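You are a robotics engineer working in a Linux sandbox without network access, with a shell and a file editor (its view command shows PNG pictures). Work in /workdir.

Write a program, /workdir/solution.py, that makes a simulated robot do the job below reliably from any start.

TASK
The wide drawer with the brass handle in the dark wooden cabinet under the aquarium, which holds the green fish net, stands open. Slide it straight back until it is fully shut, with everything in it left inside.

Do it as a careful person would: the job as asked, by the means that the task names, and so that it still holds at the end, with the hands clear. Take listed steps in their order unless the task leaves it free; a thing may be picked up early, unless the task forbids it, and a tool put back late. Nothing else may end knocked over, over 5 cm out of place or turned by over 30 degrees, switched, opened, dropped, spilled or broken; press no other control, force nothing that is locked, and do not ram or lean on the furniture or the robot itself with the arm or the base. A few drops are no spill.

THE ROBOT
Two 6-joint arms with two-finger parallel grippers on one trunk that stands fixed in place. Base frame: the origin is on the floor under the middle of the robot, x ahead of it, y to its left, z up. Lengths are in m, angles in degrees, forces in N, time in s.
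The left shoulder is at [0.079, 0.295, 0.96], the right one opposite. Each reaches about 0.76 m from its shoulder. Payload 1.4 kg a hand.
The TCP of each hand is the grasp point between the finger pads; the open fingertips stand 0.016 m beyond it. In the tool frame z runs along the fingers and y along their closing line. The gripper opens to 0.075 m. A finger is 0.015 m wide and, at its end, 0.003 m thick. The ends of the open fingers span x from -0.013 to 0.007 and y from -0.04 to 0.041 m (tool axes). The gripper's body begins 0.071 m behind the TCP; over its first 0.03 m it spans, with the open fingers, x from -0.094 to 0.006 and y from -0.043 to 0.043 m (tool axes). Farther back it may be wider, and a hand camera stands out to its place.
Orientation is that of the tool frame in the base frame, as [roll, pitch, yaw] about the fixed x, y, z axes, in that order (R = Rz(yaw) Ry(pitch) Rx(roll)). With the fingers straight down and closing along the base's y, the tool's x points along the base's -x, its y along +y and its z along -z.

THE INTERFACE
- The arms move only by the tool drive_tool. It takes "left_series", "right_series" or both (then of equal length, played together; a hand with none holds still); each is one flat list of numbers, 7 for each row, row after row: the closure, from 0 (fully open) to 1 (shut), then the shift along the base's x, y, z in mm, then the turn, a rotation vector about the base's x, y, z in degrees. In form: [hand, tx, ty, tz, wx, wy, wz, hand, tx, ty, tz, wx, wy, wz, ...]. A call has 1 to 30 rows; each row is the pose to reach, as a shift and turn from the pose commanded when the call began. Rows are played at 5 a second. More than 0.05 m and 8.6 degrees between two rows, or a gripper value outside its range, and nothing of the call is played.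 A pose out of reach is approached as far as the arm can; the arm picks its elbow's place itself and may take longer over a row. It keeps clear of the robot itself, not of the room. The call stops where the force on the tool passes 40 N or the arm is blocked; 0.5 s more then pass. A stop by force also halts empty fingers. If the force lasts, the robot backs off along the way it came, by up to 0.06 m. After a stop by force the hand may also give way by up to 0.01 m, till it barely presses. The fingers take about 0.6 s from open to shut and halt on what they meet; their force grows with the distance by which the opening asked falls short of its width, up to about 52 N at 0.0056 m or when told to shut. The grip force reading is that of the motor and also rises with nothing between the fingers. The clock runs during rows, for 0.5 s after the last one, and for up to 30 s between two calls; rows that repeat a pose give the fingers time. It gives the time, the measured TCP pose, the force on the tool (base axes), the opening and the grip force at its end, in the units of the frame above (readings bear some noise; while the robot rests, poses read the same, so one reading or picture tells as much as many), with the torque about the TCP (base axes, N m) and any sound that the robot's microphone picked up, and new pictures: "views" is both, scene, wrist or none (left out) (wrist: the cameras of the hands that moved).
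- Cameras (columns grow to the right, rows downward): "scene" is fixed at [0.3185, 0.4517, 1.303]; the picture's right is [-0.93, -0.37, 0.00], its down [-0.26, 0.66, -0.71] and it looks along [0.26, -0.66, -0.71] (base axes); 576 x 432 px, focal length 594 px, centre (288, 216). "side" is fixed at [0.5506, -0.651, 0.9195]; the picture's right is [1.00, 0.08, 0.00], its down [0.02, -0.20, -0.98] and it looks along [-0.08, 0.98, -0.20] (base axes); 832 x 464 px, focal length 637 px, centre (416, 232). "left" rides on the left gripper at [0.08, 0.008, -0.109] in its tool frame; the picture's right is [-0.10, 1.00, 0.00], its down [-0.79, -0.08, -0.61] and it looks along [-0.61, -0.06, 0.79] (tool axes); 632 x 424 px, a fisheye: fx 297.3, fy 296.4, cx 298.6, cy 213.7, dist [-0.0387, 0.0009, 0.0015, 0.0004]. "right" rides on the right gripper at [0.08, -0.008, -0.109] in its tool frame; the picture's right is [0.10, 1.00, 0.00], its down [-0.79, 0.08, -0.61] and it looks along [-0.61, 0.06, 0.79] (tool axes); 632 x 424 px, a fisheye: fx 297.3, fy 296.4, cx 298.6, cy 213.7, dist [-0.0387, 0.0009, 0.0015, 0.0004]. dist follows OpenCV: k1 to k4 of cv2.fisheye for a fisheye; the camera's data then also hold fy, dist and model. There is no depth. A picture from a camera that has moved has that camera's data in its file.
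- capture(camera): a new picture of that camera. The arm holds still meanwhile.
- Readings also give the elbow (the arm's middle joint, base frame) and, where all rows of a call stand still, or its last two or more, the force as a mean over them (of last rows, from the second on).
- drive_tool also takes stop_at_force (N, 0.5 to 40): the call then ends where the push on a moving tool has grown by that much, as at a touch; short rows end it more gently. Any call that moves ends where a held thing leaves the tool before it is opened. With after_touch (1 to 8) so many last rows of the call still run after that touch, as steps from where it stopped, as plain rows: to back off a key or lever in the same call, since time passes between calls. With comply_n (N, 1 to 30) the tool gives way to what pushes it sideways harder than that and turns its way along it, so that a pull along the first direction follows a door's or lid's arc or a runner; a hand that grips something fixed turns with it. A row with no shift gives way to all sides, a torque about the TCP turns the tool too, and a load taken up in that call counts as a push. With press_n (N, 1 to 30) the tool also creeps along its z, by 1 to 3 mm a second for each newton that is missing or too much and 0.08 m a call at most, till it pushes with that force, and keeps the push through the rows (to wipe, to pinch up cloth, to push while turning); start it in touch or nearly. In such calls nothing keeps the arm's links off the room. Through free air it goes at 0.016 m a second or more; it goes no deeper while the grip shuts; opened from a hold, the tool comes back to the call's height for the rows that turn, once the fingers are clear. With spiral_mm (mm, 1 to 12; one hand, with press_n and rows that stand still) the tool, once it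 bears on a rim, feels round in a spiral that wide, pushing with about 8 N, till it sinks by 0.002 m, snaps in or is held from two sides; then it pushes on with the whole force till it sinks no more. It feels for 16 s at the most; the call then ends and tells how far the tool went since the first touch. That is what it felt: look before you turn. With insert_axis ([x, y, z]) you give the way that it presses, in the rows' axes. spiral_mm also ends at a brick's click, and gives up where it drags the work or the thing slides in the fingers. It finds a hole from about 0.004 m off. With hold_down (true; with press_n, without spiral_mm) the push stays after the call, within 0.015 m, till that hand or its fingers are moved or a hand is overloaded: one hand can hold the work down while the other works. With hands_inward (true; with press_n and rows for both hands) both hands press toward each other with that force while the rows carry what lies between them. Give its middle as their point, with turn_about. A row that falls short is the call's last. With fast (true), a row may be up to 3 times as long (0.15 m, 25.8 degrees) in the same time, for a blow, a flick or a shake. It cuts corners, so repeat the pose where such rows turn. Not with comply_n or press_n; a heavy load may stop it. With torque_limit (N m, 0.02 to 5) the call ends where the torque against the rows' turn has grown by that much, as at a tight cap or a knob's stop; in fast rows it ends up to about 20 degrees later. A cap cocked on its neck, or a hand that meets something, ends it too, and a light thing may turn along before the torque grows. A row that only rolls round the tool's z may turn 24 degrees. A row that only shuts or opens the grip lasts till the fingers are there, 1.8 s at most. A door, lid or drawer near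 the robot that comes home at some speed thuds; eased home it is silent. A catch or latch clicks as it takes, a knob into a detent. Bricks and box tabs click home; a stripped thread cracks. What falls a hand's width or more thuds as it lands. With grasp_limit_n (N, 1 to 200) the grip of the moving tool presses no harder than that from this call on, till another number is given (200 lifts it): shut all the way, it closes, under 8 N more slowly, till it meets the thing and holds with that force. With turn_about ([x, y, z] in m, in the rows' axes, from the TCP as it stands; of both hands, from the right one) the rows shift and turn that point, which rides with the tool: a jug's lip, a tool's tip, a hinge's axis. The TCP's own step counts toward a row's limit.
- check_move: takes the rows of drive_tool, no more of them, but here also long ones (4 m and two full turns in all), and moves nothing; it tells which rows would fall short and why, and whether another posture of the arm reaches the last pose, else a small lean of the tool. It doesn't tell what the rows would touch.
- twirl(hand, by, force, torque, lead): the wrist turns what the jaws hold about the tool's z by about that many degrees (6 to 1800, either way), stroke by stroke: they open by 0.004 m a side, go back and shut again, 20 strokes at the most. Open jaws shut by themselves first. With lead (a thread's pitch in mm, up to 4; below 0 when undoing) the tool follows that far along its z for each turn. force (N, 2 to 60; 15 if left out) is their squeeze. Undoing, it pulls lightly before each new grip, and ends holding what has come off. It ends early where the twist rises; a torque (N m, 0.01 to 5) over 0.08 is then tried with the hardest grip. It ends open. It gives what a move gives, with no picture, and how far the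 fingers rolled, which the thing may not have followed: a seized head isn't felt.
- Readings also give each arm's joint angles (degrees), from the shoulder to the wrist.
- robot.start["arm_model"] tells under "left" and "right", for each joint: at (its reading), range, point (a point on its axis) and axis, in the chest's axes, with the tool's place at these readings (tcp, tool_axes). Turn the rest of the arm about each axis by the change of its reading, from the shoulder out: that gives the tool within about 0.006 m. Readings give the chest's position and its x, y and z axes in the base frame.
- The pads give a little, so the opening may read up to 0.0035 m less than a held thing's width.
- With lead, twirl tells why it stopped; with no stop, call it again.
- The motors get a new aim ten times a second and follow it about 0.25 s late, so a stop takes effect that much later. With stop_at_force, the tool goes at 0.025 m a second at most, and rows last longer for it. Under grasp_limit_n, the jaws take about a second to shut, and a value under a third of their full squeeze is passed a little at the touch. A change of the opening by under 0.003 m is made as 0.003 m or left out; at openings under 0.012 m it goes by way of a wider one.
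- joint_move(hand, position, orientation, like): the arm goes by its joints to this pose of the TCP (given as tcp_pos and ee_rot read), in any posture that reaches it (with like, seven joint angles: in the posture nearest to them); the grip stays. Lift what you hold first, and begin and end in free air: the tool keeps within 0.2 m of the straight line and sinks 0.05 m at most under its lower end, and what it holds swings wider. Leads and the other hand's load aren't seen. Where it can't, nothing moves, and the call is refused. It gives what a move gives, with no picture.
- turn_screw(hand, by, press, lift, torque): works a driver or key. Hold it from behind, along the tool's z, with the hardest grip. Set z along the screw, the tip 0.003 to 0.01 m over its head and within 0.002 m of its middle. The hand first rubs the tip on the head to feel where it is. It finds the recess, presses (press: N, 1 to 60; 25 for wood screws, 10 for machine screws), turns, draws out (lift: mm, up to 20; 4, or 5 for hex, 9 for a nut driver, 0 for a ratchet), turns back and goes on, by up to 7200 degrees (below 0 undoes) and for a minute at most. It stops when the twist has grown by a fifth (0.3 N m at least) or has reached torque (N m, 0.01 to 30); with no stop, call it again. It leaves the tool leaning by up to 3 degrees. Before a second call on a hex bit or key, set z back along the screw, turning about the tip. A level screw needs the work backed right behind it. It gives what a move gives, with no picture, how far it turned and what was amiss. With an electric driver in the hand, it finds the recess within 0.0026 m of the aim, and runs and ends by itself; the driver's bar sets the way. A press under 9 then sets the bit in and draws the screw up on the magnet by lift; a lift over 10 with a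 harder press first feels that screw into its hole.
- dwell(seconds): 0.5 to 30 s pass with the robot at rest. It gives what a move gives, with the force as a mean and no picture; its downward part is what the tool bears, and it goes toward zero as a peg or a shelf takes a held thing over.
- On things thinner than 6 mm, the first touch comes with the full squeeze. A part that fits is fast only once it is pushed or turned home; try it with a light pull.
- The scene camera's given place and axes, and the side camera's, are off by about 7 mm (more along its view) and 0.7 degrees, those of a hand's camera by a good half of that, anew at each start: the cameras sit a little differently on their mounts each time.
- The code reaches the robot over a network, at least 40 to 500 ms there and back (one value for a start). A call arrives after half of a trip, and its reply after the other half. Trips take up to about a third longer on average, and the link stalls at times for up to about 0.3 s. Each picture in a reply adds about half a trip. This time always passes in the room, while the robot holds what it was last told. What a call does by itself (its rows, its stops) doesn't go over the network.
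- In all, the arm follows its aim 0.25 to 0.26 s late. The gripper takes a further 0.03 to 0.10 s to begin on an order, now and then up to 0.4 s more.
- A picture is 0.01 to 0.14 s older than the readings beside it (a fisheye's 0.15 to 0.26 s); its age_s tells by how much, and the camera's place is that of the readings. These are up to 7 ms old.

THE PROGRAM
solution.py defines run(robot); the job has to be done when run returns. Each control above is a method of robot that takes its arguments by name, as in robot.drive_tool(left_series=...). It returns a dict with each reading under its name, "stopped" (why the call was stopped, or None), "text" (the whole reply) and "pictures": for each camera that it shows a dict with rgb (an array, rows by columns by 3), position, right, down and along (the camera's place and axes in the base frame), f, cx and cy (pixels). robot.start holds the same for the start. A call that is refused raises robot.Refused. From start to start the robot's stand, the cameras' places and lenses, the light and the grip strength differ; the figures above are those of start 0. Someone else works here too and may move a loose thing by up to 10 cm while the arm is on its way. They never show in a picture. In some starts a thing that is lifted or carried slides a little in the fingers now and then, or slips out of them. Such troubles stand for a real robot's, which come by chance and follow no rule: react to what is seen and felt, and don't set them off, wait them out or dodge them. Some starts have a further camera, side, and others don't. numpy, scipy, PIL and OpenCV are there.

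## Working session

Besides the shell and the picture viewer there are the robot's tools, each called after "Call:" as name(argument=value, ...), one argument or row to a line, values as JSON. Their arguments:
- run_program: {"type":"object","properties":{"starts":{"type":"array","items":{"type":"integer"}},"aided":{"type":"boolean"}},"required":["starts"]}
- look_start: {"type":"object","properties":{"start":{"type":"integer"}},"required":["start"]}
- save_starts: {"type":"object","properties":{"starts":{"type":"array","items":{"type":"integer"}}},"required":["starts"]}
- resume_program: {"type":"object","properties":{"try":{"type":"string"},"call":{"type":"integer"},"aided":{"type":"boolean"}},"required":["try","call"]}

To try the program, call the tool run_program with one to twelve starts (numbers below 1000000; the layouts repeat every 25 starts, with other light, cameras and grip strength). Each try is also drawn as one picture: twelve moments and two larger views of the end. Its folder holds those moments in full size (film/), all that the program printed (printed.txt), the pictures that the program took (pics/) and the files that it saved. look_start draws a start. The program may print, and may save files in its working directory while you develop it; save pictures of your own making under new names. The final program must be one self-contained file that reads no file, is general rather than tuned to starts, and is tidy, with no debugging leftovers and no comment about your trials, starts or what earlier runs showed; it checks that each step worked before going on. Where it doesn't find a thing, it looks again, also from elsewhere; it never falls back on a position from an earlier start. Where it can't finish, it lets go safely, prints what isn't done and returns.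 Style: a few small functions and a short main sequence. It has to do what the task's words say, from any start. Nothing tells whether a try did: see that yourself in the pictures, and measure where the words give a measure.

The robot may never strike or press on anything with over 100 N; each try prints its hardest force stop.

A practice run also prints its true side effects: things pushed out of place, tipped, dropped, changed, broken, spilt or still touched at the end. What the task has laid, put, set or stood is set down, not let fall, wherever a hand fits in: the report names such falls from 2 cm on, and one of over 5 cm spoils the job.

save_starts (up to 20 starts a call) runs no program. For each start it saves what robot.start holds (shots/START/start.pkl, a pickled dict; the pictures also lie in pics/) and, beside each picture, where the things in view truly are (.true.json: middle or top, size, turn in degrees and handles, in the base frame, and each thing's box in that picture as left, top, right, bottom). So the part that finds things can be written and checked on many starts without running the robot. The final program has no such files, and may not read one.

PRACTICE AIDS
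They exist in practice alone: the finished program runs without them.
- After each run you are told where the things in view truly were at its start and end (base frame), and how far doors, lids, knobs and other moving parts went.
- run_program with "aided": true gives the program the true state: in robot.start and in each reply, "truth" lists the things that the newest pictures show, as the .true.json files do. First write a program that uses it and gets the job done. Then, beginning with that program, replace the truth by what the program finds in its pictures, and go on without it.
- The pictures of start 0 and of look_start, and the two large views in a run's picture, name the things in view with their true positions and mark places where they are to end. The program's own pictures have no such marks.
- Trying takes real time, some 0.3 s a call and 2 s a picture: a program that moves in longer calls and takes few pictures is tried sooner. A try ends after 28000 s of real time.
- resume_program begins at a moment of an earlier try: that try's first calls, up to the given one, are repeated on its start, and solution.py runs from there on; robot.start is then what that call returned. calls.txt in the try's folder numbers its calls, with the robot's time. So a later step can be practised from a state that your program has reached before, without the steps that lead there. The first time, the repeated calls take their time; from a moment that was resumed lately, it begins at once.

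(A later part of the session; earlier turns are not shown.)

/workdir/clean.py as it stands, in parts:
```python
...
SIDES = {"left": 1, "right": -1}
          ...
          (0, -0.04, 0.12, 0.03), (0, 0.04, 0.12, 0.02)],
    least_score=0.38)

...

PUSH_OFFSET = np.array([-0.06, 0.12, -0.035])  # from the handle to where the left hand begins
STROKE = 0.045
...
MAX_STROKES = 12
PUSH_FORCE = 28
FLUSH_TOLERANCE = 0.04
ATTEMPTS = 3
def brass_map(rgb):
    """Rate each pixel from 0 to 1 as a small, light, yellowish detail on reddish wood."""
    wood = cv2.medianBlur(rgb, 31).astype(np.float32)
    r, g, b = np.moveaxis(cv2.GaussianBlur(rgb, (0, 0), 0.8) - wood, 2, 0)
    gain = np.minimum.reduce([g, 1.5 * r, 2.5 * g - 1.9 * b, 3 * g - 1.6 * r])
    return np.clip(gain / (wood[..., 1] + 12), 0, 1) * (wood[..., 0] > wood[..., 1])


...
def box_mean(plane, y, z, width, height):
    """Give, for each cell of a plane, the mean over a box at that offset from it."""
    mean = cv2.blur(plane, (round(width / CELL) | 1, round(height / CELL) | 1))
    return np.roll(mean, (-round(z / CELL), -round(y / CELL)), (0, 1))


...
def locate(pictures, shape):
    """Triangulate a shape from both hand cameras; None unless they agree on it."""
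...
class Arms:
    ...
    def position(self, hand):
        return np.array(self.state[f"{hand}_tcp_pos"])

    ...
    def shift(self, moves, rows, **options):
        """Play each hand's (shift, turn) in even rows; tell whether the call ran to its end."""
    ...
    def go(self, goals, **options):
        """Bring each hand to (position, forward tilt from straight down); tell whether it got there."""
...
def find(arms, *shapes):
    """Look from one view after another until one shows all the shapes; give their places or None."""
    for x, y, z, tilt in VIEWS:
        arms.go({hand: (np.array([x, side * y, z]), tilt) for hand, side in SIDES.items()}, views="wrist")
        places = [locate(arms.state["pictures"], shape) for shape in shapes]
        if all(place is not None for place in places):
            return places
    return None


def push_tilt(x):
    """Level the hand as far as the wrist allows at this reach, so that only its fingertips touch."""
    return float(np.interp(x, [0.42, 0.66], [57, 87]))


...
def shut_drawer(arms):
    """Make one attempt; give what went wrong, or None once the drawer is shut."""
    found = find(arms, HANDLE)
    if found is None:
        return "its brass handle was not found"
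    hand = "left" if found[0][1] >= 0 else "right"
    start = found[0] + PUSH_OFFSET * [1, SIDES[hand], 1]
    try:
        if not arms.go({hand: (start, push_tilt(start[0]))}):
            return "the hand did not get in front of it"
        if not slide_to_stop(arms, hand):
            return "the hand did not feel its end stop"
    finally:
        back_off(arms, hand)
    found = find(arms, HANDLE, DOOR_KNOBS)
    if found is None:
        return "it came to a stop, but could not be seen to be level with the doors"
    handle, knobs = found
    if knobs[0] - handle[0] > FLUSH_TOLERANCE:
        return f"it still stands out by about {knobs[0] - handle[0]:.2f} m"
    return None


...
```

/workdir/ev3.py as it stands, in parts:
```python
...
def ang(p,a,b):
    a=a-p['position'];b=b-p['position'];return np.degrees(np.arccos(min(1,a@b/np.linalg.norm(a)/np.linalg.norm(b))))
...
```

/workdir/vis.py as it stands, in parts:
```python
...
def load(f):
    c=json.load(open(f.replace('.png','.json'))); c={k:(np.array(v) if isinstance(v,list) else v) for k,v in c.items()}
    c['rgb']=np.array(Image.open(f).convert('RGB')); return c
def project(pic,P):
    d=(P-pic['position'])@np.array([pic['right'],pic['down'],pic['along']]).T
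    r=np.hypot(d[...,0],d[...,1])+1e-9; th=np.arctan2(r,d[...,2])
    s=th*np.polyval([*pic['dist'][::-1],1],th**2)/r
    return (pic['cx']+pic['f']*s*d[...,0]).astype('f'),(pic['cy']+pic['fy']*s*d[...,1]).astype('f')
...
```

Call:
run_program(
  starts=[6,9,11,12,13,15,17,19,21,22,28,31],
  aided=true,
)

```text
start 6: the program ran to its end; ended at 64 s after 19 calls; force stops 0; side effects: none; picture: runs/010_start6/film.png
truly, at the start (base frame, m): cabinet drawer middle [0.673, 0.046, 0.619], slid to 0.15 (shut 0.0, open 0.25); brass bail handle middle [0.546, 0.05, 0.682], turned to -0.0 degrees (shut 0.0, open 80.0); algae scrubber middle [0.63, 0.069, 0.584], turned -90.0 degrees
truly, at the end (base frame, m): cabinet drawer middle [0.823, 0.046, 0.619], slid to -0.0 (shut 0.0, open 0.25); brass bail handle middle [0.696, 0.05, 0.682], turned to -0.0 degrees (shut 0.0, open 80.0)
truly, parts that move: cabinet drawer slides from 0 (shut) to 250 (open) mm: 150 at the start, -0 to 150 on the way, -0 at the end; brass bail handle turns from 0 (shut) to 80 (open) degrees: -0 at the start, -0 to -0 on the way, -0 at the end; left cabinet door turns from 0 (shut) to 105 (open) degrees: 0 at the start, 0 to 0 on the way, 0 at the end; right cabinet door turns from 0 (shut) to 105 (open) degrees: 0 at the start, 0 to 0 on the way, 0 at the end
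None

start 9: the program ran to its end; ended at 61 s after 18 calls; force stops 0; side effects: none; picture: runs/010_start9/film.png
truly, at the start (base frame, m): cabinet drawer middle [0.673, 0.046, 0.619], slid to 0.15 (shut 0.0, open 0.25); brass bail handle middle [0.546, 0.05, 0.682], turned to -0.0 degrees (shut 0.0, open 80.0); algae scrubber middle [0.63, 0.07, 0.584], turned -90.0 degrees; fish net middle [0.74, -0.043, 0.587], turned -90.0 degrees; new filter cartridge middle [0.71, 0.255, 0.585], turned -90.0 degrees; new filter cartridge middle [0.71, 0.32, 0.585], turned -90.0 degrees
truly, at the end (base frame, m): cabinet drawer middle [0.823, 0.046, 0.619], slid to 0.0 (shut 0.0, open 0.25); brass bail handle middle [0.696, 0.05, 0.682], turned to -0.0 degrees (shut 0.0, open 80.0)
truly, parts that move: cabinet drawer slides from 0 (shut) to 250 (open) mm: 150 at the start, -0 to 150 on the way, 0 at the end; brass bail handle turns from 0 (shut) to 80 (open) degrees: -0 at the start, -0 to -0 on the way, -0 at the end; left cabinet door turns from 0 (shut) to 105 (open) degrees: 0 at the start, 0 to 0 on the way, 0 at the end; right cabinet door turns from 0 (shut) to 105 (open) degrees: 0 at the start, 0 to 0 on the way, 0 at the end
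None

start 11: the program ran to its end; ended at 63 s after 18 calls; force stops 0; side effects: none; picture: runs/010_start11/film.png
truly, at the start (base frame, m): cabinet drawer middle [0.673, -0.004, 0.619], slid to 0.15 (shut 0.0, open 0.25); brass bail handle middle [0.546, 0.0, 0.682], turned to -0.0 degrees (shut 0.0, open 80.0); new filter cartridge middle [0.71, 0.205, 0.585], turned -90.0 degrees; algae scrubber middle [0.63, 0.019, 0.584], turned -90.0 degrees; new filter cartridge middle [0.71, 0.27, 0.585], turned -90.0 degrees
truly, at the end (base frame, m): cabinet drawer middle [0.823, -0.004, 0.619], slid to -0.0 (shut 0.0, open 0.25); brass bail handle middle [0.696, 0.0, 0.682], turned to -0.0 degrees (shut 0.0, open 80.0)
truly, parts that move: cabinet drawer slides from 0 (shut) to 250 (open) mm: 150 at the start, -0 to 150 on the way, -0 at the end; brass bail handle turns from 0 (shut) to 80 (open) degrees: -0 at the start, -0 to -0 on the way, -0 at the end; right cabinet door turns from 0 (shut) to 105 (open) degrees: 0 at the start, 0 to 0 on the way, 0 at the end; left cabinet door turns from 0 (shut) to 105 (open) degrees: 0 at the start, 0 to 0 on the way, 0 at the end; feeding flap turns from 0 (shut) to 100 (open) degrees: -0 at the start, -0 to -0 on the way, -0 at the end
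None

start 12: the program ran to its end; ended at 60 s after 18 calls; force stops 0; side effects: none; picture: runs/010_start12/film.png
truly, at the start (base frame, m): cabinet drawer middle [0.673, 0.046, 0.619], slid to 0.15 (shut 0.0, open 0.25); brass bail handle middle [0.546, 0.05, 0.682], turned to -0.0 degrees (shut 0.0, open 80.0); algae scrubber middle [0.63, 0.069, 0.584], turned -90.0 degrees; new filter cartridge middle [0.71, 0.255, 0.585], turned -90.0 degrees; fish net middle [0.74, -0.044, 0.587], turned -90.0 degrees; new filter cartridge middle [0.71, 0.32, 0.585], turned -90.0 degrees
truly, at the end (base frame, m): cabinet drawer middle [0.823, 0.046, 0.619], slid to -0.0 (shut 0.0, open 0.25); brass bail handle middle [0.696, 0.05, 0.682], turned to -0.0 degrees (shut 0.0, open 80.0)
truly, parts that move: cabinet drawer slides from 0 (shut) to 250 (open) mm: 150 at the start, -0 to 150 on the way, -0 at the end; brass bail handle turns from 0 (shut) to 80 (open) degrees: -0 at the start, -0 to -0 on the way, -0 at the end; left cabinet door turns from 0 (shut) to 105 (open) degrees: 0 at the start, 0 to 0 on the way, 0 at the end; right cabinet door turns from 0 (shut) to 105 (open) degrees: 0 at the start, 0 to 0 on the way, 0 at the end
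None

start 13: the program ran to its end; ended at 64 s after 19 calls; force stops 0; side effects: none; picture: runs/010_start13/film.png
truly, at the start (base frame, m): cabinet drawer middle [0.623, -0.004, 0.619], slid to 0.15 (shut 0.0, open 0.25); brass bail handle middle [0.496, 0.0, 0.682], turned to -0.0 degrees (shut 0.0, open 80.0); algae scrubber middle [0.58, 0.019, 0.584], turned -90.0 degrees; new filter cartridge middle [0.66, 0.205, 0.585], turned -90.0 degrees; fish net middle [0.69, -0.094, 0.587], turned -90.0 degrees; new filter cartridge middle [0.66, 0.27, 0.585], turned -90.0 degrees
truly, at the end (base frame, m): cabinet drawer middle [0.773, -0.004, 0.619], slid to -0.0 (shut 0.0, open 0.25); brass bail handle middle [0.646, 0.0, 0.682], turned to -0.0 degrees (shut 0.0, open 80.0)
truly, parts that move: cabinet drawer slides from 0 (shut) to 250 (open) mm: 150 at the start, 0 to 150 on the way, -0 at the end; brass bail handle turns from 0 (shut) to 80 (open) degrees: -0 at the start, -0 to -0 on the way, -0 at the end; right cabinet door turns from 0 (shut) to 105 (open) degrees: 0 at the start, 0 to 0 on the way, 0 at the end; left cabinet door turns from 0 (shut) to 105 (open) degrees: 0 at the start, 0 to 0 on the way, 0 at the end
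None

start 15: the program ran to its end; ended at 61 s after 18 calls; force stops 0; side effects: none; picture: runs/010_start15/film.png
truly, at the start (base frame, m): cabinet drawer middle [0.673, 0.046, 0.619], slid to 0.15 (shut 0.0, open 0.25); brass bail handle middle [0.546, 0.05, 0.682], turned to -0.0 degrees (shut 0.0, open 80.0); algae scrubber middle [0.63, 0.07, 0.584], turned -90.0 degrees
truly, at the end (base frame, m): cabinet drawer middle [0.823, 0.046, 0.619], slid to 0.0 (shut 0.0, open 0.25); brass bail handle middle [0.696, 0.05, 0.682], turned to -0.0 degrees (shut 0.0, open 80.0)
truly, parts that move: cabinet drawer slides from 0 (shut) to 250 (open) mm: 150 at the start, -0 to 150 on the way, 0 at the end; brass bail handle turns from 0 (shut) to 80 (open) degrees: -0 at the start, -0 to -0 on the way, -0 at the end; left cabinet door turns from 0 (shut) to 105 (open) degrees: 0 at the start, 0 to 0 on the way, 0 at the end; right cabinet door turns from 0 (shut) to 105 (open) degrees: 0 at the start, 0 to 0 on the way, 0 at the end
None

start 17: the program ran to its end; ended at 64 s after 18 calls; force stops 0; side effects: none; picture: runs/010_start17/film.png
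truly, at the start (base frame, m): cabinet drawer middle [0.673, -0.004, 0.619], slid to 0.15 (shut 0.0, open 0.25); brass bail handle middle [0.546, 0.0, 0.682], turned to -0.0 degrees (shut 0.0, open 80.0); new filter cartridge middle [0.71, 0.205, 0.585], turned -90.0 degrees; new filter cartridge middle [0.71, 0.27, 0.585], turned -90.0 degrees; algae scrubber middle [0.63, 0.019, 0.584], turned -90.0 degrees; fish net middle [0.74, -0.094, 0.587], turned -90.0 degrees
truly, at the end (base frame, m): cabinet drawer middle [0.823, -0.004, 0.619], slid to -0.0 (shut 0.0, open 0.25); brass bail handle middle [0.696, 0.0, 0.682], turned to -0.0 degrees (shut 0.0, open 80.0)
truly, parts that move: cabinet drawer slides from 0 (shut) to 250 (open) mm: 150 at the start, -0 to 150 on the way, -0 at the end; brass bail handle turns from 0 (shut) to 80 (open) degrees: -0 at the start, -0 to -0 on the way, -0 at the end; right cabinet door turns from 0 (shut) to 105 (open) degrees: 0 at the start, 0 to 0 on the way, 0 at the end; left cabinet door turns from 0 (shut) to 105 (open) degrees: 0 at the start, 0 to 0 on the way, 0 at the end
None

start 19: the program ran to its end; ended at 68 s after 19 calls; force stops 0; side effects: none; picture: runs/010_start19/film.png
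truly, at the start (base frame, m): cabinet drawer middle [0.623, -0.004, 0.619], slid to 0.15 (shut 0.0, open 0.25); brass bail handle middle [0.496, 0.0, 0.682], turned to -0.0 degrees (shut 0.0, open 80.0); new filter cartridge middle [0.66, 0.205, 0.585], turned -90.0 degrees; new filter cartridge middle [0.66, 0.27, 0.585], turned -90.0 degrees; algae scrubber middle [0.58, 0.019, 0.584], turned -90.0 degrees; fish net middle [0.69, -0.094, 0.587], turned -90.0 degrees
truly, at the end (base frame, m): cabinet drawer middle [0.773, -0.004, 0.619], slid to -0.0 (shut 0.0, open 0.25); brass bail handle middle [0.646, 0.0, 0.682], turned to -0.0 degrees (shut 0.0, open 80.0)
truly, parts that move: cabinet drawer slides from 0 (shut) to 250 (open) mm: 150 at the start, -0 to 150 on the way, -0 at the end; brass bail handle turns from 0 (shut) to 80 (open) degrees: -0 at the start, -0 to -0 on the way, -0 at the end; left cabinet door turns from 0 (shut) to 105 (open) degrees: 0 at the start, 0 to 0 on the way, 0 at the end; right cabinet door turns from 0 (shut) to 105 (open) degrees: 0 at the start, 0 to 0 on the way, 0 at the end
None

start 21: the program ran to its end; ended at 69 s after 19 calls; force stops 0; side effects: none; picture: runs/010_start21/film.png
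truly, at the start (base frame, m): cabinet drawer middle [0.673, 0.046, 0.619], slid to 0.15 (shut 0.0, open 0.25); brass bail handle middle [0.546, 0.05, 0.682], turned to -0.0 degrees (shut 0.0, open 80.0); new filter cartridge middle [0.71, 0.255, 0.585], turned -90.0 degrees; new filter cartridge middle [0.71, 0.32, 0.585], turned -90.0 degrees; algae scrubber middle [0.63, 0.07, 0.584], turned -90.0 degrees; fish net middle [0.74, -0.043, 0.587], turned -90.0 degrees
truly, at the end (base frame, m): cabinet drawer middle [0.823, 0.046, 0.619], slid to -0.0 (shut 0.0, open 0.25); brass bail handle middle [0.696, 0.05, 0.682], turned to -0.0 degrees (shut 0.0, open 80.0)
truly, parts that move: cabinet drawer slides from 0 (shut) to 250 (open) mm: 150 at the start, 0 to 150 on the way, -0 at the end; brass bail handle turns from 0 (shut) to 80 (open) degrees: -0 at the start, -0 to -0 on the way, -0 at the end; left cabinet door turns from 0 (shut) to 105 (open) degrees: 0 at the start, 0 to 0 on the way, 0 at the end; right cabinet door turns from 0 (shut) to 105 (open) degrees: 0 at the start, 0 to 0 on the way, 0 at the end
None

start 22: the program ran to its end; ended at 64 s after 18 calls; force stops 0; side effects: none; picture: runs/010_start22/film.png
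truly, at the start (base frame, m): cabinet drawer middle [0.623, -0.004, 0.619], slid to 0.15 (shut 0.0, open 0.25); brass bail handle middle [0.496, 0.0, 0.682], turned to -0.0 degrees (shut 0.0, open 80.0); algae scrubber middle [0.58, 0.019, 0.584], turned -90.0 degrees; new filter cartridge middle [0.66, 0.205, 0.585], turned -90.0 degrees; fish net middle [0.69, -0.094, 0.587], turned -90.0 degrees; new filter cartridge middle [0.66, 0.27, 0.585], turned -90.0 degrees
truly, at the end (base frame, m): cabinet drawer middle [0.773, -0.004, 0.619], slid to -0.0 (shut 0.0, open 0.25); brass bail handle middle [0.646, 0.0, 0.682], turned to -0.0 degrees (shut 0.0, open 80.0)
truly, parts that move: cabinet drawer slides from 0 (shut) to 250 (open) mm: 150 at the start, -0 to 150 on the way, -0 at the end; brass bail handle turns from 0 (shut) to 80 (open) degrees: -0 at the start, -0 to -0 on the way, -0 at the end; left cabinet door turns from 0 (shut) to 105 (open) degrees: 0 at the start, 0 to 0 on the way, 0 at the end; right cabinet door turns from 0 (shut) to 105 (open) degrees: 0 at the start, 0 to 0 on the way, 0 at the end
None

start 28: the program ran to its end; ended at 72 s after 20 calls; force stops 0; side effects: none; picture: runs/010_start28/film.png
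truly, at the start (base frame, m): cabinet drawer middle [0.673, 0.046, 0.619], slid to 0.15 (shut 0.0, open 0.25); brass bail handle middle [0.546, 0.05, 0.682], turned to -0.0 degrees (shut 0.0, open 80.0); new filter cartridge middle [0.71, 0.255, 0.585], turned -90.0 degrees; new filter cartridge middle [0.71, 0.32, 0.585], turned -90.0 degrees; algae scrubber middle [0.63, 0.069, 0.584], turned -90.0 degrees
truly, at the end (base frame, m): cabinet drawer middle [0.823, 0.046, 0.619], slid to -0.0 (shut 0.0, open 0.25); brass bail handle middle [0.696, 0.05, 0.682], turned to -0.0 degrees (shut 0.0, open 80.0)
truly, parts that move: cabinet drawer slides from 0 (shut) to 250 (open) mm: 150 at the start, 0 to 150 on the way, -0 at the end; brass bail handle turns from 0 (shut) to 80 (open) degrees: -0 at the start, -0 to -0 on the way, -0 at the end; left cabinet door turns from 0 (shut) to 105 (open) degrees: 0 at the start, 0 to 0 on the way, 0 at the end; right cabinet door turns from 0 (shut) to 105 (open) degrees: 0 at the start, 0 to 0 on the way, 0 at the end
None

start 31: the program ran to its end; ended at 61 s after 18 calls; force stops 0; side effects: none; picture: runs/010_start31/film.png
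truly, at the start (base frame, m): cabinet drawer middle [0.673, 0.046, 0.619], slid to 0.15 (shut 0.0, open 0.25); brass bail handle middle [0.546, 0.05, 0.682], turned to -0.0 degrees (shut 0.0, open 80.0); new filter cartridge middle [0.71, 0.255, 0.585], turned -90.0 degrees; algae scrubber middle [0.63, 0.069, 0.584], turned -90.0 degrees; new filter cartridge middle [0.71, 0.32, 0.585], turned -90.0 degrees
truly, at the end (base frame, m): cabinet drawer middle [0.823, 0.046, 0.619], slid to -0.0 (shut 0.0, open 0.25); brass bail handle middle [0.696, 0.05, 0.682], turned to -0.0 degrees (shut 0.0, open 80.0)
truly, parts that move: cabinet drawer slides from 0 (shut) to 250 (open) mm: 150 at the start, -0 to 150 on the way, -0 at the end; brass bail handle turns from 0 (shut) to 80 (open) degrees: -0 at the start, -0 to -0 on the way, -0 at the end; left cabinet door turns from 0 (shut) to 105 (open) degrees: 0 at the start, 0 to 0 on the way, 0 at the end; right cabinet door turns from 0 (shut) to 105 (open) degrees: 0 at the start, 0 to 0 on the way, 0 at the end
None
```

```bash
cd /workdir; cat > ev5.py <<'E'
from vis import load,hpos
from ev3 import ang
import glob,numpy as np,cv2,clean as C
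np.set_printoptions(precision=3,suppress=True,linewidth=170)
def peaks(p,shape):
    brass=C.brass_map(p['rgb']);out=[]
    for x in C.SEARCH_X:
        pts=np.dstack([np.full_like(C.SEARCH_Y,x),C.SEARCH_Y,C.SEARCH_Z]);pl=cv2.remap(brass,*C.project(p,pts),1)
        S=cv2.GaussianBlur(np.min([C.box_mean(pl,*b) for b in shape.brass],0)-1.5*np.max([C.box_mean(pl,*b) for b in shape.wood],0),(0,0),1)
        for k in range(2):
            _,m,_,(u,v)=cv2.minMaxLoc(S);S[max(v-20,0):v+20,max(u-40,0):u+40]=-1;out.append((m,pts[v,u]))
    return sorted(out,key=lambda o:-o[0])
S=(6,9,11,12,13,15,17,19,21,22,28,31)
def hp(s): return np.array({6:0,9:0,12:0,15:0,21:0,28:0,31:0,13:1,19:1,22:1,11:2,17:2}[s]*0+[[.546,.05,.682],[.496,0,.682],[.546,0,.682]][0]) if 0 else np.array([[.546,.05,.682],[.496,0,.682],[.546,0,.682]][{11:2,17:2,13:1,19:1,22:1}.get(s,0)])
for name,shape,base,d in (('H open',C.HANDLE,1,[0,0,0]),('H shut',C.HANDLE,-4,[.15,0,0]),('K shut',C.DOOR_KNOBS,-4,[.14,0,-.235])):
  for v in range(4):
    T=[];F=[];E=[];D=[]
    for s in S:
        h=hp(s)+d;P={c:load(sorted(glob.glob(f'runs/010_start{s}/pics/*{c}.png'))[base+v]) for c in C.SIDES}
        for p in P.values():
            o=peaks(p,shape);T.append(max([a[0] for a in o if ang(p,a[1],h)<9]+[0]));F.append(max([a[0] for a in o if ang(p,a[1],h)>13]+[0]))
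        X=C.locate(P,shape)
        if X is not None:
            E.append(X-h)
            if name[0]=='K':
                H=C.locate(P,C.HANDLE)
                if H is not None: D.append(X[0]-H[0])
    E=np.array(E);print(name,v,'found',len(E),'true',np.sort(T)[:3],'false',np.sort(F)[-2:],'err',E.min(0),E.max(0),(min(D).round(3),max(D).round(3)) if D else '')
E
time python ev5.py
```

```text
H open 0 found 12 true [0.174 0.182 0.186] false [0.061 0.062] err [-0.024 -0.011 -0.005] [0.017 0.014 0.035] 
H open 1 found 12 true [0.127 0.148 0.166] false [0.078 0.084] err [-0.014 -0.01  -0.005] [0.018 0.014 0.029] 
H open 2 found 12 true [0.193 0.208 0.219] false [0.055 0.064] err [-0.035 -0.01  -0.007] [0.014 0.015 0.041] 
H open 3 found 12 true [0.206 0.217 0.221] false [0.07 0.09] err [-0.017 -0.01  -0.009] [0.022 0.011 0.037] 
H shut 0 found 12 true [0.129 0.156 0.17 ] false [0.073 0.08 ] err [-0.037 -0.018 -0.015] [0.031 0.013 0.034] 
H shut 1 found 11 true [0.095 0.139 0.147] false [0.065 0.067] err [-0.029 -0.01  -0.01 ] [0.031 0.012 0.03 ] 
H shut 2 found 11 true [0.101 0.137 0.147] false [0.078 0.106] err [-0.058 -0.015 -0.028] [0.05  0.014 0.046] 
H shut 3 found 12 true [0.15  0.157 0.18 ] false [0.074 0.074] err [-0.026 -0.015 -0.022] [0.042 0.012 0.037] 
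K shut 0 found 12 true [0.583 0.589 0.612] false [0.258 0.305] err [-0.046 -0.016 -0.005] [0.009 0.007 0.071] (np.float64(-0.039), np.float64(-0.004))
K shut 1 found 12 true [0.603 0.603 0.618] false [0.329 0.371] err [-0.026 -0.016 -0.003] [0.016 0.008 0.055] (np.float64(-0.036), np.float64(-0.002))
K shut 2 found 12 true [0.601 0.603 0.62 ] false [0.263 0.287] err [-0.07  -0.017 -0.024] [0.017 0.009 0.1  ] (np.float64(-0.048), np.float64(-0.008))
K shut 3 found 12 true [0.583 0.606 0.621] false [0.311 0.346] err [-0.037 -0.018 -0.019] [0.023 0.01  0.075] (np.float64(-0.033), np.float64(-0.005))
real	1m18.337s
user	1m17.632s
sys	0m0.953s
```

```bash
cd /workdir; python - <<'E'
s=open('clean.py').read()
s=s.replace("least_score=0.38","least_score=0.45").replace("FLUSH_TOLERANCE = 0.04","FLUSH_TOLERANCE = 0.03")
s=s.replace("[-0.06, 0.12, -0.035]","[-0.065, 0.12, -0.035]")
s=s.replace("PUSH_FORCE = 28\n","APPROACH_FORCE = 20\nPUSH_FORCE = 28\n")
s=s.replace("""        arms.go({hand: (np.array([x, side * y, z]), tilt) for hand, side in SIDES.items()}, views="wrist")
        places = [locate(arms.state["pictures"], shape) for shape in shapes]
        if all(place is not None for place in places):
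            return places
""","""        goals = {hand: (np.array([x, side * y, z]), tilt) for hand, side in SIDES.items()}
        if arms.go(goals, views="wrist"):
            places = [locate(arms.state["pictures"], shape) for shape in shapes]
            if all(place is not None for place in places):
                return places
""")
s=s.replace("if not arms.go({hand: (start, push_tilt(start[0]))}):","if not arms.go({hand: (start, push_tilt(start[0]))}, stop_at_force=APPROACH_FORCE):")
s=s.replace("[0.42, 0.66], [57, 87]","[0.42, 0.66], [57, 85]")
open('clean.py','w').write(s)
E
(cat clean.py dbg.txt; cat <<'E'
VERBOSE=False
_slide=slide_to_stop; N=[0]
def slide_to_stop(arms,hand):
    N[0]+=1
    if N[0]==1:
        x=arms.position(hand)[0]
        arms.shift({hand:([0.15,0,0],[0,push_tilt(x)-push_tilt(x+.15),0])},30); return True
    return _slide(arms,hand)
_shut=shut_drawer
def shut_drawer(a):
    r=_shut(a); print('attempt:',r); return r
E
) > solution.py
```

```text
(no output)
```

Call:
run_program(
  starts=[20,25,26],
  aided=true,
)

```text
start 20: the program ran to its end; ended at 71 s after 15 calls; force stops 0; side effects: none; picture: runs/011_start20/film.png
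truly, at the start (base frame, m): cabinet drawer middle [0.673, -0.004, 0.619], slid to 0.15 (shut 0.0, open 0.25); brass bail handle middle [0.546, 0.0, 0.682], turned to -0.0 degrees (shut 0.0, open 80.0); algae scrubber middle [0.63, 0.019, 0.584], turned -90.0 degrees; new filter cartridge middle [0.71, 0.205, 0.585], turned -90.0 degrees; fish net middle [0.74, -0.094, 0.587], turned -90.0 degrees; new filter cartridge middle [0.71, 0.27, 0.585], turned -90.0 degrees
truly, at the end (base frame, m): cabinet drawer middle [0.823, -0.004, 0.619], slid to -0.0 (shut 0.0, open 0.25); brass bail handle middle [0.696, 0.0, 0.682], turned to -0.0 degrees (shut 0.0, open 80.0)
truly, parts that move: cabinet drawer slides from 0 (shut) to 250 (open) mm: 150 at the start, -0 to 150 on the way, -0 at the end; brass bail handle turns from 0 (shut) to 80 (open) degrees: -0 at the start, -0 to -0 on the way, -0 at the end; left cabinet door turns from 0 (shut) to 105 (open) degrees: 0 at the start, 0 to 0 on the way, 0 at the end; right cabinet door turns from 0 (shut) to 105 (open) degrees: 0 at the start, 0 to 0 on the way, 0 at the end
H [0.536 0.002 0.694]
H [0.585 0.001 0.689]
K [ 0.656 -0.001  0.473]
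attempt: it still stands out by about 0.07 m
H [0.586 0.003 0.687]
l 62.7 [0.7115, 0.119, 0.6589] 87.3 [-1.5, -0.9, -0.1] j5 -59.1 row thud
l 64.3 [0.7103, 0.1186, 0.6561] 87.4 [6.0, -2.7, -5.8] j5 -59.2 row 
H [ 0.671 -0.002  0.689]
K [ 0.658 -0.002  0.472]
attempt: None
The drawer is shut and the hands are clear.

start 25: the program ran to its end; ended at 70 s after 14 calls; force stops 0; side effects: none; picture: runs/011_start25/film.png
truly, at the start (base frame, m): cabinet drawer middle [0.673, 0.046, 0.619], slid to 0.15 (shut 0.0, open 0.25); brass bail handle middle [0.546, 0.05, 0.682], turned to -0.0 degrees (shut 0.0, open 80.0); new filter cartridge middle [0.71, 0.255, 0.585], turned -90.0 degrees; new filter cartridge middle [0.71, 0.32, 0.585], turned -90.0 degrees; algae scrubber middle [0.63, 0.07, 0.584], turned -90.0 degrees; fish net middle [0.74, -0.043, 0.587], turned -90.0 degrees
truly, at the end (base frame, m): cabinet drawer middle [0.823, 0.046, 0.619], slid to 0.0 (shut 0.0, open 0.25); brass bail handle middle [0.696, 0.05, 0.682], turned to -0.0 degrees (shut 0.0, open 80.0)
truly, parts that move: cabinet drawer slides from 0 (shut) to 250 (open) mm: 150 at the start, -0 to 150 on the way, 0 at the end; brass bail handle turns from 0 (shut) to 80 (open) degrees: -0 at the start, -0 to -0 on the way, -0 at the end; left cabinet door turns from 0 (shut) to 105 (open) degrees: 0 at the start, 0 to 0 on the way, 0 at the end; right cabinet door turns from 0 (shut) to 105 (open) degrees: 0 at the start, 0 to 0 on the way, 0 at the end
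H [0.547 0.049 0.717]
H [0.629 0.05  0.719]
K None
H [0.645 0.052 0.72 ]
K [0.706 0.049 0.503]
attempt: it still stands out by about 0.06 m
H [0.63  0.05  0.718]
l 60.5 [0.6883, 0.163, 0.6923] 86.2 [0.4, -1.2, -0.4] j5 -69.7 row thud
l 62.7 [0.6884, 0.1633, 0.6913] 86.3 [-0.2, -0.7, 0.1] j5 -69.6 row 
H [0.699 0.051 0.721]
K [0.678 0.043 0.517]
attempt: None
The drawer is shut and the hands are clear.

start 26: the program ran to its end; ended at 65 s after 14 calls; force stops 0; side effects: none; picture: runs/011_start26/film.png
truly, at the start (base frame, m): cabinet drawer middle [0.623, -0.004, 0.619], slid to 0.15 (shut 0.0, open 0.25); brass bail handle middle [0.496, 0.0, 0.682], turned to -0.0 degrees (shut 0.0, open 80.0); algae scrubber middle [0.58, 0.019, 0.584], turned -90.0 degrees; new filter cartridge middle [0.66, 0.205, 0.585], turned -90.0 degrees; new filter cartridge middle [0.66, 0.27, 0.585], turned -90.0 degrees; fish net middle [0.69, -0.094, 0.587], turned -90.0 degrees
truly, at the end (base frame, m): cabinet drawer middle [0.773, -0.004, 0.619], slid to -0.0 (shut 0.0, open 0.25); brass bail handle middle [0.646, 0.0, 0.682], turned to -0.0 degrees (shut 0.0, open 80.0); algae scrubber middle [0.73, 0.019, 0.584], turned -90.0 degrees
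truly, parts that move: cabinet drawer slides from 0 (shut) to 250 (open) mm: 150 at the start, -0 to 150 on the way, -0 at the end; brass bail handle turns from 0 (shut) to 80 (open) degrees: -0 at the start, -0 to -0 on the way, -0 at the end; right cabinet door turns from 0 (shut) to 105 (open) degrees: 0 at the start, 0 to 0 on the way, 0 at the end; left cabinet door turns from 0 (shut) to 105 (open) degrees: 0 at the start, 0 to 0 on the way, 0 at the end; feeding flap turns from 0 (shut) to 100 (open) degrees: -0 at the start, -0 to -0 on the way, -0 at the end
H [ 0.486 -0.     0.717]
H [ 0.551 -0.001  0.719]
K [ 0.618 -0.007  0.517]
attempt: it still stands out by about 0.07 m
H [ 0.551 -0.001  0.719]
r 56.4 [0.6402, -0.1204, 0.6881] 84.5 [-1.7, 0.0, 1.7] j5 -74.5 row thud
r 58.7 [0.6401, -0.1203, 0.6885] 85.2 [-1.4, 0.6, 1.6] j5 -75.5 row 
H [0.632 0.001 0.722]
K [ 0.618 -0.006  0.518]
attempt: None
The drawer is shut and the hands are clear.
```

```bash
cd /workdir; cp clean.py solution.py; awk 'length>120' solution.py; sed -n '105,200p' solution.py
```

```text
    def __init__(self, robot):
        self.robot, self.state = robot, robot.start

    def position(self, hand):
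        return np.array(self.state[f"{hand}_tcp_pos"])

    def force(self, hand):
        return float(np.linalg.norm(self.state[f"{hand}_wrist_force"]))

    def shift(self, moves, rows, **options):
        """Play each hand's (shift, turn) in even rows; tell whether the call ran to its end."""
        parts = np.arange(1, rows + 1) / rows
        for hand, (shift, turn) in moves.items():
            steps = np.outer(parts, np.r_[np.multiply(shift, 1000), turn])
            options[f"{hand}_series"] = np.insert(steps, 0, 1, axis=1).ravel().tolist()
        self.state = self.robot.drive_tool(**options)
        return not self.state["stopped"]

    def go(self, goals, **options):
        """Bring each hand to (position, forward tilt from straight down); tell whether it got there."""
        moves = {}
        for hand, (position, tilt) in goals.items():
            wanted = Rotation.from_euler("xyz", [180, tilt, 180], degrees=True)
            present = Rotation.from_euler("xyz", self.state[f"{hand}_ee_rot"], degrees=True)
            moves[hand] = position - self.position(hand), (wanted * present.inv()).as_rotvec(degrees=True)
        rows = max(max(np.linalg.norm(shift) / 0.018, np.linalg.norm(turn) / 4) for shift, turn in moves.values())
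        return self.shift(moves, min(int(rows) + 2, 30), **options) and all(
            np.linalg.norm(position - self.position(hand)) < 0.025 for hand, (position, _) in goals.items())


def find(arms, *shapes):
    """Look from one view after another until one shows all the shapes; give their places or None."""
    for x, y, z, tilt in VIEWS:
        goals = {hand: (np.array([x, side * y, z]), tilt) for hand, side in SIDES.items()}
        if arms.go(goals, views="wrist"):
            places = [locate(arms.state["pictures"], shape) for shape in shapes]
            if all(place is not None for place in places):
                return places
    return None


def push_tilt(x):
    """Level the hand as far as the wrist allows at this reach, so that only its fingertips touch."""
    return float(np.interp(x, [0.42, 0.66], [57, 85]))


def slide_to_stop(arms, hand):
    """Push straight ahead until two firm pushes in a row end at the same depth; tell whether they did."""
    last_stop = -np.inf
    for _ in range(MAX_STROKES):
        before = arms.position(hand)[0]
        turn = push_tilt(before) - push_tilt(before + STROKE)
        ran_free = arms.shift({hand: ([STROKE, 0, 0], [0, turn, 0])}, STROKE_ROWS,
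                              stop_at_force=max(PUSH_FORCE - arms.force(hand), 4))
        depth = arms.position(hand)[0]
        if not ran_free:
            if depth - last_stop < 0.003:
                return True
            last_stop = depth
        elif depth - before < 0.005:
            return False
    return False


def back_off(arms, hand):
    """Draw the hand straight back, clear of the drawer and its handle."""
    x = arms.position(hand)[0]
    goal = max(x - 0.08, min(x, VIEWS[0][0]))
    arms.shift({hand: ([goal - x, 0, 0], [0, push_tilt(x) - push_tilt(goal), 0])}, 8)


def shut_drawer(arms):
    """Make one attempt; give what went wrong, or None once the drawer is shut."""
    found = find(arms, HANDLE)
    if found is None:
        return "its brass handle was not found"
    hand = "left" if found[0][1] >= 0 else "right"
    start = found[0] + PUSH_OFFSET * [1, SIDES[hand], 1]
    try:
        if not arms.go({hand: (start, push_tilt(start[0]))}, stop_at_force=APPROACH_FORCE):
            return "the hand did not get in front of it"
        if not slide_to_stop(arms, hand):
            return "the hand did not feel its end stop"
    finally:
        back_off(arms, hand)
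    found = find(arms, HANDLE, DOOR_KNOBS)
    if found is None:
        return "it came to a stop, but could not be seen to be level with the doors"
    handle, knobs = found
    if knobs[0] - handle[0] > FLUSH_TOLERANCE:
        return f"it still stands out by about {knobs[0] - handle[0]:.2f} m"
    return None


def run(robot):
    arms = Arms(robot)
```

Call:
run_program(
  starts=[1040,2041,3042,4043,5044,6045,7046,8047,9048,10049,111050,912051],
)

```text
start 1040: the program ran to its end; ended at 50 s after 10 calls; force stops 0; side effects: none; picture: runs/012_start1040/film.png
truly, at the start (base frame, m): cabinet drawer middle [0.673, 0.046, 0.619], slid to 0.15 (shut 0.0, open 0.25); brass bail handle middle [0.546, 0.05, 0.682], turned to -0.0 degrees (shut 0.0, open 80.0); algae scrubber middle [0.63, 0.069, 0.584], turned -90.0 degrees; new filter cartridge middle [0.71, 0.255, 0.585], turned -90.0 degrees; new filter cartridge middle [0.71, 0.32, 0.585], turned -90.0 degrees
truly, at the end (base frame, m): cabinet drawer middle [0.823, 0.046, 0.619], slid to 0.0 (shut 0.0, open 0.25); brass bail handle middle [0.696, 0.05, 0.682], turned to -0.0 degrees (shut 0.0, open 80.0)
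truly, parts that move: cabinet drawer slides from 0 (shut) to 250 (open) mm: 150 at the start, -0 to 150 on the way, 0 at the end; brass bail handle turns from 0 (shut) to 80 (open) degrees: -0 at the start, -0 to -0 on the way, -0 at the end; left cabinet door turns from 0 (shut) to 105 (open) degrees: 0 at the start, 0 to 0 on the way, 0 at the end; right cabinet door turns from 0 (shut) to 105 (open) degrees: 0 at the start, 0 to 0 on the way, 0 at the end
The drawer is shut and the hands are clear.

start 2041: the program ran to its end; ended at 54 s after 11 calls; force stops 0; side effects: none; picture: runs/012_start2041/film.png
truly, at the start (base frame, m): cabinet drawer middle [0.623, -0.004, 0.619], slid to 0.15 (shut 0.0, open 0.25); brass bail handle middle [0.496, 0.0, 0.682], turned to -0.0 degrees (shut 0.0, open 80.0); new filter cartridge middle [0.66, 0.205, 0.585], turned -90.0 degrees; algae scrubber middle [0.58, 0.019, 0.584], turned -90.0 degrees; new filter cartridge middle [0.66, 0.27, 0.585], turned -90.0 degrees; fish net middle [0.69, -0.094, 0.587], turned -90.0 degrees
truly, at the end (base frame, m): cabinet drawer middle [0.773, -0.004, 0.619], slid to -0.0 (shut 0.0, open 0.25); brass bail handle middle [0.646, 0.0, 0.682], turned to -0.0 degrees (shut 0.0, open 80.0); algae scrubber middle [0.732, 0.019, 0.584], turned -90.0 degrees
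truly, parts that move: cabinet drawer slides from 0 (shut) to 250 (open) mm: 150 at the start, -0 to 150 on the way, -0 at the end; brass bail handle turns from 0 (shut) to 80 (open) degrees: -0 at the start, -0 to -0 on the way, -0 at the end; left cabinet door turns from 0 (shut) to 105 (open) degrees: 0 at the start, 0 to 0 on the way, 0 at the end; right cabinet door turns from 0 (shut) to 105 (open) degrees: 0 at the start, 0 to 0 on the way, 0 at the end
The drawer is shut and the hands are clear.

start 3042: the program ran to its end; ended at 54 s after 11 calls; force stops 0; side effects: none; picture: runs/012_start3042/film.png
truly, at the start (base frame, m): cabinet drawer middle [0.673, -0.004, 0.619], slid to 0.15 (shut 0.0, open 0.25); brass bail handle middle [0.546, 0.0, 0.682], turned to -0.0 degrees (shut 0.0, open 80.0); algae scrubber middle [0.63, 0.019, 0.584], turned -90.0 degrees; new filter cartridge middle [0.71, 0.205, 0.585], turned -90.0 degrees; new filter cartridge middle [0.71, 0.27, 0.585], turned -90.0 degrees; fish net middle [0.74, -0.094, 0.587], turned -90.0 degrees
truly, at the end (base frame, m): cabinet drawer middle [0.823, -0.004, 0.619], slid to -0.0 (shut 0.0, open 0.25); brass bail handle middle [0.696, 0.0, 0.682], turned to -0.0 degrees (shut 0.0, open 80.0)
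truly, parts that move: cabinet drawer slides from 0 (shut) to 250 (open) mm: 150 at the start, -0 to 150 on the way, -0 at the end; brass bail handle turns from 0 (shut) to 80 (open) degrees: -0 at the start, -0 to -0 on the way, -0 at the end; left cabinet door turns from 0 (shut) to 105 (open) degrees: 0 at the start, 0 to 0 on the way, 0 at the end; right cabinet door turns from 0 (shut) to 105 (open) degrees: 0 at the start, 0 to 0 on the way, 0 at the end
The drawer is shut and the hands are clear.

start 4043: the program ran to its end; ended at 51 s after 10 calls; force stops 0; side effects: none; picture: runs/012_start4043/film.png
truly, at the start (base frame, m): cabinet drawer middle [0.673, 0.046, 0.619], slid to 0.15 (shut 0.0, open 0.25); brass bail handle middle [0.546, 0.05, 0.682], turned to -0.0 degrees (shut 0.0, open 80.0); new filter cartridge middle [0.71, 0.255, 0.585], turned -90.0 degrees; new filter cartridge middle [0.71, 0.32, 0.585], turned -90.0 degrees; algae scrubber middle [0.63, 0.069, 0.584], turned -90.0 degrees
truly, at the end (base frame, m): cabinet drawer middle [0.823, 0.046, 0.619], slid to -0.0 (shut 0.0, open 0.25); brass bail handle middle [0.696, 0.05, 0.682], turned to -0.0 degrees (shut 0.0, open 80.0)
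truly, parts that move: cabinet drawer slides from 0 (shut) to 250 (open) mm: 150 at the start, -0 to 150 on the way, -0 at the end; brass bail handle turns from 0 (shut) to 80 (open) degrees: -0 at the start, -0 to -0 on the way, -0 at the end; left cabinet door turns from 0 (shut) to 105 (open) degrees: 0 at the start, 0 to 0 on the way, 0 at the end; right cabinet door turns from 0 (shut) to 105 (open) degrees: 0 at the start, 0 to 0 on the way, 0 at the end
The drawer is shut and the hands are clear.

start 5044: the program ran to its end; ended at 55 s after 11 calls; force stops 0; side effects: none; picture: runs/012_start5044/film.png
truly, at the start (base frame, m): cabinet drawer middle [0.623, -0.004, 0.619], slid to 0.15 (shut 0.0, open 0.25); brass bail handle middle [0.496, 0.0, 0.682], turned to -0.0 degrees (shut 0.0, open 80.0); algae scrubber middle [0.58, 0.019, 0.584], turned -90.0 degrees; new filter cartridge middle [0.66, 0.205, 0.585], turned -90.0 degrees; new filter cartridge middle [0.66, 0.27, 0.585], turned -90.0 degrees
truly, at the end (base frame, m): cabinet drawer middle [0.773, -0.004, 0.619], slid to -0.0 (shut 0.0, open 0.25); brass bail handle middle [0.646, 0.0, 0.682], turned to -0.0 degrees (shut 0.0, open 80.0)
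truly, parts that move: cabinet drawer slides from 0 (shut) to 250 (open) mm: 150 at the start, -0 to 150 on the way, -0 at the end; brass bail handle turns from 0 (shut) to 80 (open) degrees: -0 at the start, -0 to -0 on the way, -0 at the end; left cabinet door turns from 0 (shut) to 105 (open) degrees: 0 at the start, 0 to 0 on the way, 0 at the end; right cabinet door turns from 0 (shut) to 105 (open) degrees: 0 at the start, 0 to 0 on the way, 0 at the end
The drawer is shut and the hands are clear.

start 6045: the program ran to its end; ended at 60 s after 11 calls; force stops 0; side effects: none; picture: runs/012_start6045/film.png
truly, at the start (base frame, m): cabinet drawer middle [0.673, -0.004, 0.619], slid to 0.15 (shut 0.0, open 0.25); brass bail handle middle [0.546, 0.0, 0.682], turned to -0.0 degrees (shut 0.0, open 80.0); algae scrubber middle [0.63, 0.019, 0.584], turned -90.0 degrees; new filter cartridge middle [0.71, 0.205, 0.585], turned -90.0 degrees; new filter cartridge middle [0.71, 0.27, 0.585], turned -90.0 degrees
truly, at the end (base frame, m): cabinet drawer middle [0.823, -0.004, 0.619], slid to 0.0 (shut 0.0, open 0.25); brass bail handle middle [0.696, 0.0, 0.682], turned to -0.0 degrees (shut 0.0, open 80.0)
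truly, parts that move: cabinet drawer slides from 0 (shut) to 250 (open) mm: 150 at the start, -0 to 150 on the way, 0 at the end; brass bail handle turns from 0 (shut) to 80 (open) degrees: -0 at the start, -0 to -0 on the way, -0 at the end; left cabinet door turns from 0 (shut) to 105 (open) degrees: 0 at the start, 0 to 0 on the way, 0 at the end; right cabinet door turns from 0 (shut) to 105 (open) degrees: 0 at the start, 0 to 0 on the way, 0 at the end
The drawer is shut and the hands are clear.

start 7046: the program ran to its end; ended at 55 s after 11 calls; force stops 0; side effects: none; picture: runs/012_start7046/film.png
truly, at the start (base frame, m): cabinet drawer middle [0.673, 0.046, 0.619], slid to 0.15 (shut 0.0, open 0.25); brass bail handle middle [0.546, 0.05, 0.682], turned to -0.0 degrees (shut 0.0, open 80.0); algae scrubber middle [0.63, 0.069, 0.584], turned -90.0 degrees; fish net middle [0.74, -0.044, 0.587], turned -90.0 degrees
truly, at the end (base frame, m): cabinet drawer middle [0.823, 0.046, 0.619], slid to -0.0 (shut 0.0, open 0.25); brass bail handle middle [0.696, 0.05, 0.682], turned to -0.0 degrees (shut 0.0, open 80.0)
truly, parts that move: cabinet drawer slides from 0 (shut) to 250 (open) mm: 150 at the start, -0 to 150 on the way, -0 at the end; brass bail handle turns from 0 (shut) to 80 (open) degrees: -0 at the start, -0 to -0 on the way, -0 at the end; left cabinet door turns from 0 (shut) to 105 (open) degrees: 0 at the start, 0 to 0 on the way, 0 at the end; right cabinet door turns from 0 (shut) to 105 (open) degrees: 0 at the start, 0 to 0 on the way, 0 at the end
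The drawer is shut and the hands are clear.

start 8047: the program ran to its end; ended at 52 s after 11 calls; force stops 0; side effects: none; picture: runs/012_start8047/film.png
truly, at the start (base frame, m): cabinet drawer middle [0.623, -0.004, 0.619], slid to 0.15 (shut 0.0, open 0.25); brass bail handle middle [0.496, 0.0, 0.682], turned to -0.0 degrees (shut 0.0, open 80.0); algae scrubber middle [0.58, 0.019, 0.584], turned -90.0 degrees; new filter cartridge middle [0.66, 0.205, 0.585], turned -90.0 degrees; new filter cartridge middle [0.66, 0.27, 0.585], turned -90.0 degrees; fish net middle [0.69, -0.094, 0.587], turned -90.0 degrees
truly, at the end (base frame, m): cabinet drawer middle [0.773, -0.004, 0.619], slid to -0.0 (shut 0.0, open 0.25); brass bail handle middle [0.646, 0.0, 0.682], turned to -0.0 degrees (shut 0.0, open 80.0)
truly, parts that move: cabinet drawer slides from 0 (shut) to 250 (open) mm: 150 at the start, -0 to 150 on the way, -0 at the end; brass bail handle turns from 0 (shut) to 80 (open) degrees: -0 at the start, -0 to -0 on the way, -0 at the end; left cabinet door turns from 0 (shut) to 105 (open) degrees: 0 at the start, 0 to 0 on the way, 0 at the end; right cabinet door turns from 0 (shut) to 105 (open) degrees: 0 at the start, 0 to 0 on the way, 0 at the end
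The drawer is shut and the hands are clear.

start 9048: the program ran to its end; ended at 54 s after 11 calls; force stops 0; side effects: none; picture: runs/012_start9048/film.png
truly, at the start (base frame, m): cabinet drawer middle [0.673, -0.004, 0.619], slid to 0.15 (shut 0.0, open 0.25); brass bail handle middle [0.546, 0.0, 0.682], turned to -0.0 degrees (shut 0.0, open 80.0); new filter cartridge middle [0.71, 0.205, 0.585], turned -90.0 degrees; algae scrubber middle [0.63, 0.019, 0.584], turned -90.0 degrees; new filter cartridge middle [0.71, 0.27, 0.585], turned -90.0 degrees
truly, at the end (base frame, m): cabinet drawer middle [0.823, -0.004, 0.619], slid to -0.0 (shut 0.0, open 0.25); brass bail handle middle [0.696, 0.0, 0.682], turned to -0.0 degrees (shut 0.0, open 80.0)
truly, parts that move: cabinet drawer slides from 0 (shut) to 250 (open) mm: 150 at the start, -0 to 150 on the way, -0 at the end; brass bail handle turns from 0 (shut) to 80 (open) degrees: -0 at the start, -0 to -0 on the way, -0 at the end; left cabinet door turns from 0 (shut) to 105 (open) degrees: 0 at the start, 0 to 0 on the way, 0 at the end; right cabinet door turns from 0 (shut) to 105 (open) degrees: 0 at the start, 0 to 0 on the way, 0 at the end
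The drawer is shut and the hands are clear.

start 10049: the program ran to its end; ended at 57 s after 11 calls; force stops 0; side effects: none; picture: runs/012_start10049/film.png
truly, at the start (base frame, m): cabinet drawer middle [0.673, -0.004, 0.619], slid to 0.15 (shut 0.0, open 0.25); brass bail handle middle [0.546, 0.0, 0.682], turned to -0.0 degrees (shut 0.0, open 80.0); algae scrubber middle [0.63, 0.019, 0.584], turned -90.0 degrees; new filter cartridge middle [0.71, 0.205, 0.585], turned -90.0 degrees; new filter cartridge middle [0.71, 0.27, 0.585], turned -90.0 degrees
truly, at the end (base frame, m): cabinet drawer middle [0.823, -0.004, 0.619], slid to -0.0 (shut 0.0, open 0.25); brass bail handle middle [0.696, 0.0, 0.682], turned to -0.0 degrees (shut 0.0, open 80.0)
truly, parts that move: cabinet drawer slides from 0 (shut) to 250 (open) mm: 150 at the start, -0 to 150 on the way, -0 at the end; brass bail handle turns from 0 (shut) to 80 (open) degrees: -0 at the start, -0 to -0 on the way, -0 at the end; left cabinet door turns from 0 (shut) to 105 (open) degrees: 0 at the start, 0 to 0 on the way, 0 at the end; right cabinet door turns from 0 (shut) to 105 (open) degrees: 0 at the start, 0 to 0 on the way, 0 at the end
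The drawer is shut and the hands are clear.

start 111050: the program ran to its end; ended at 51 s after 10 calls; force stops 0; side effects: none; picture: runs/012_start111050/film.png
truly, at the start (base frame, m): cabinet drawer middle [0.673, 0.046, 0.619], slid to 0.15 (shut 0.0, open 0.25); brass bail handle middle [0.546, 0.05, 0.682], turned to -0.0 degrees (shut 0.0, open 80.0); new filter cartridge middle [0.71, 0.255, 0.585], turned -90.0 degrees; new filter cartridge middle [0.71, 0.32, 0.585], turned -90.0 degrees; algae scrubber middle [0.63, 0.069, 0.584], turned -90.0 degrees
truly, at the end (base frame, m): cabinet drawer middle [0.823, 0.046, 0.619], slid to 0.0 (shut 0.0, open 0.25); brass bail handle middle [0.696, 0.05, 0.682], turned to -0.0 degrees (shut 0.0, open 80.0)
truly, parts that move: cabinet drawer slides from 0 (shut) to 250 (open) mm: 150 at the start, -0 to 150 on the way, 0 at the end; brass bail handle turns from 0 (shut) to 80 (open) degrees: -0 at the start, -0 to -0 on the way, -0 at the end; left cabinet door turns from 0 (shut) to 105 (open) degrees: 0 at the start, 0 to 0 on the way, 0 at the end; right cabinet door turns from 0 (shut) to 105 (open) degrees: 0 at the start, 0 to 0 on the way, 0 at the end
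The drawer is shut and the hands are clear.

start 912051: the program ran to its end; ended at 50 s after 10 calls; force stops 0; side effects: none; picture: runs/012_start912051/film.png
truly, at the start (base frame, m): cabinet drawer middle [0.623, -0.004, 0.619], slid to 0.15 (shut 0.0, open 0.25); brass bail handle middle [0.496, 0.0, 0.682], turned to -0.0 degrees (shut 0.0, open 80.0); new filter cartridge middle [0.66, 0.205, 0.585], turned -90.0 degrees; new filter cartridge middle [0.66, 0.27, 0.585], turned -90.0 degrees; algae scrubber middle [0.58, 0.019, 0.584], turned -90.0 degrees; fish net middle [0.69, -0.094, 0.587], turned -90.0 degrees
truly, at the end (base frame, m): cabinet drawer middle [0.773, -0.004, 0.619], slid to -0.0 (shut 0.0, open 0.25); brass bail handle middle [0.646, 0.0, 0.682], turned to -0.0 degrees (shut 0.0, open 80.0); algae scrubber middle [0.73, 0.019, 0.584], turned -90.0 degrees
truly, parts that move: cabinet drawer slides from 0 (shut) to 250 (open) mm: 150 at the start, -0 to 150 on the way, -0 at the end; brass bail handle turns from 0 (shut) to 80 (open) degrees: -0 at the start, -0 to -0 on the way, -0 at the end; left cabinet door turns from 0 (shut) to 105 (open) degrees: 0 at the start, 0 to 0 on the way, 0 at the end; right cabinet door turns from 0 (shut) to 105 (open) degrees: 0 at the start, 0 to 0 on the way, 0 at the end
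The drawer is shut and the hands are clear.
```

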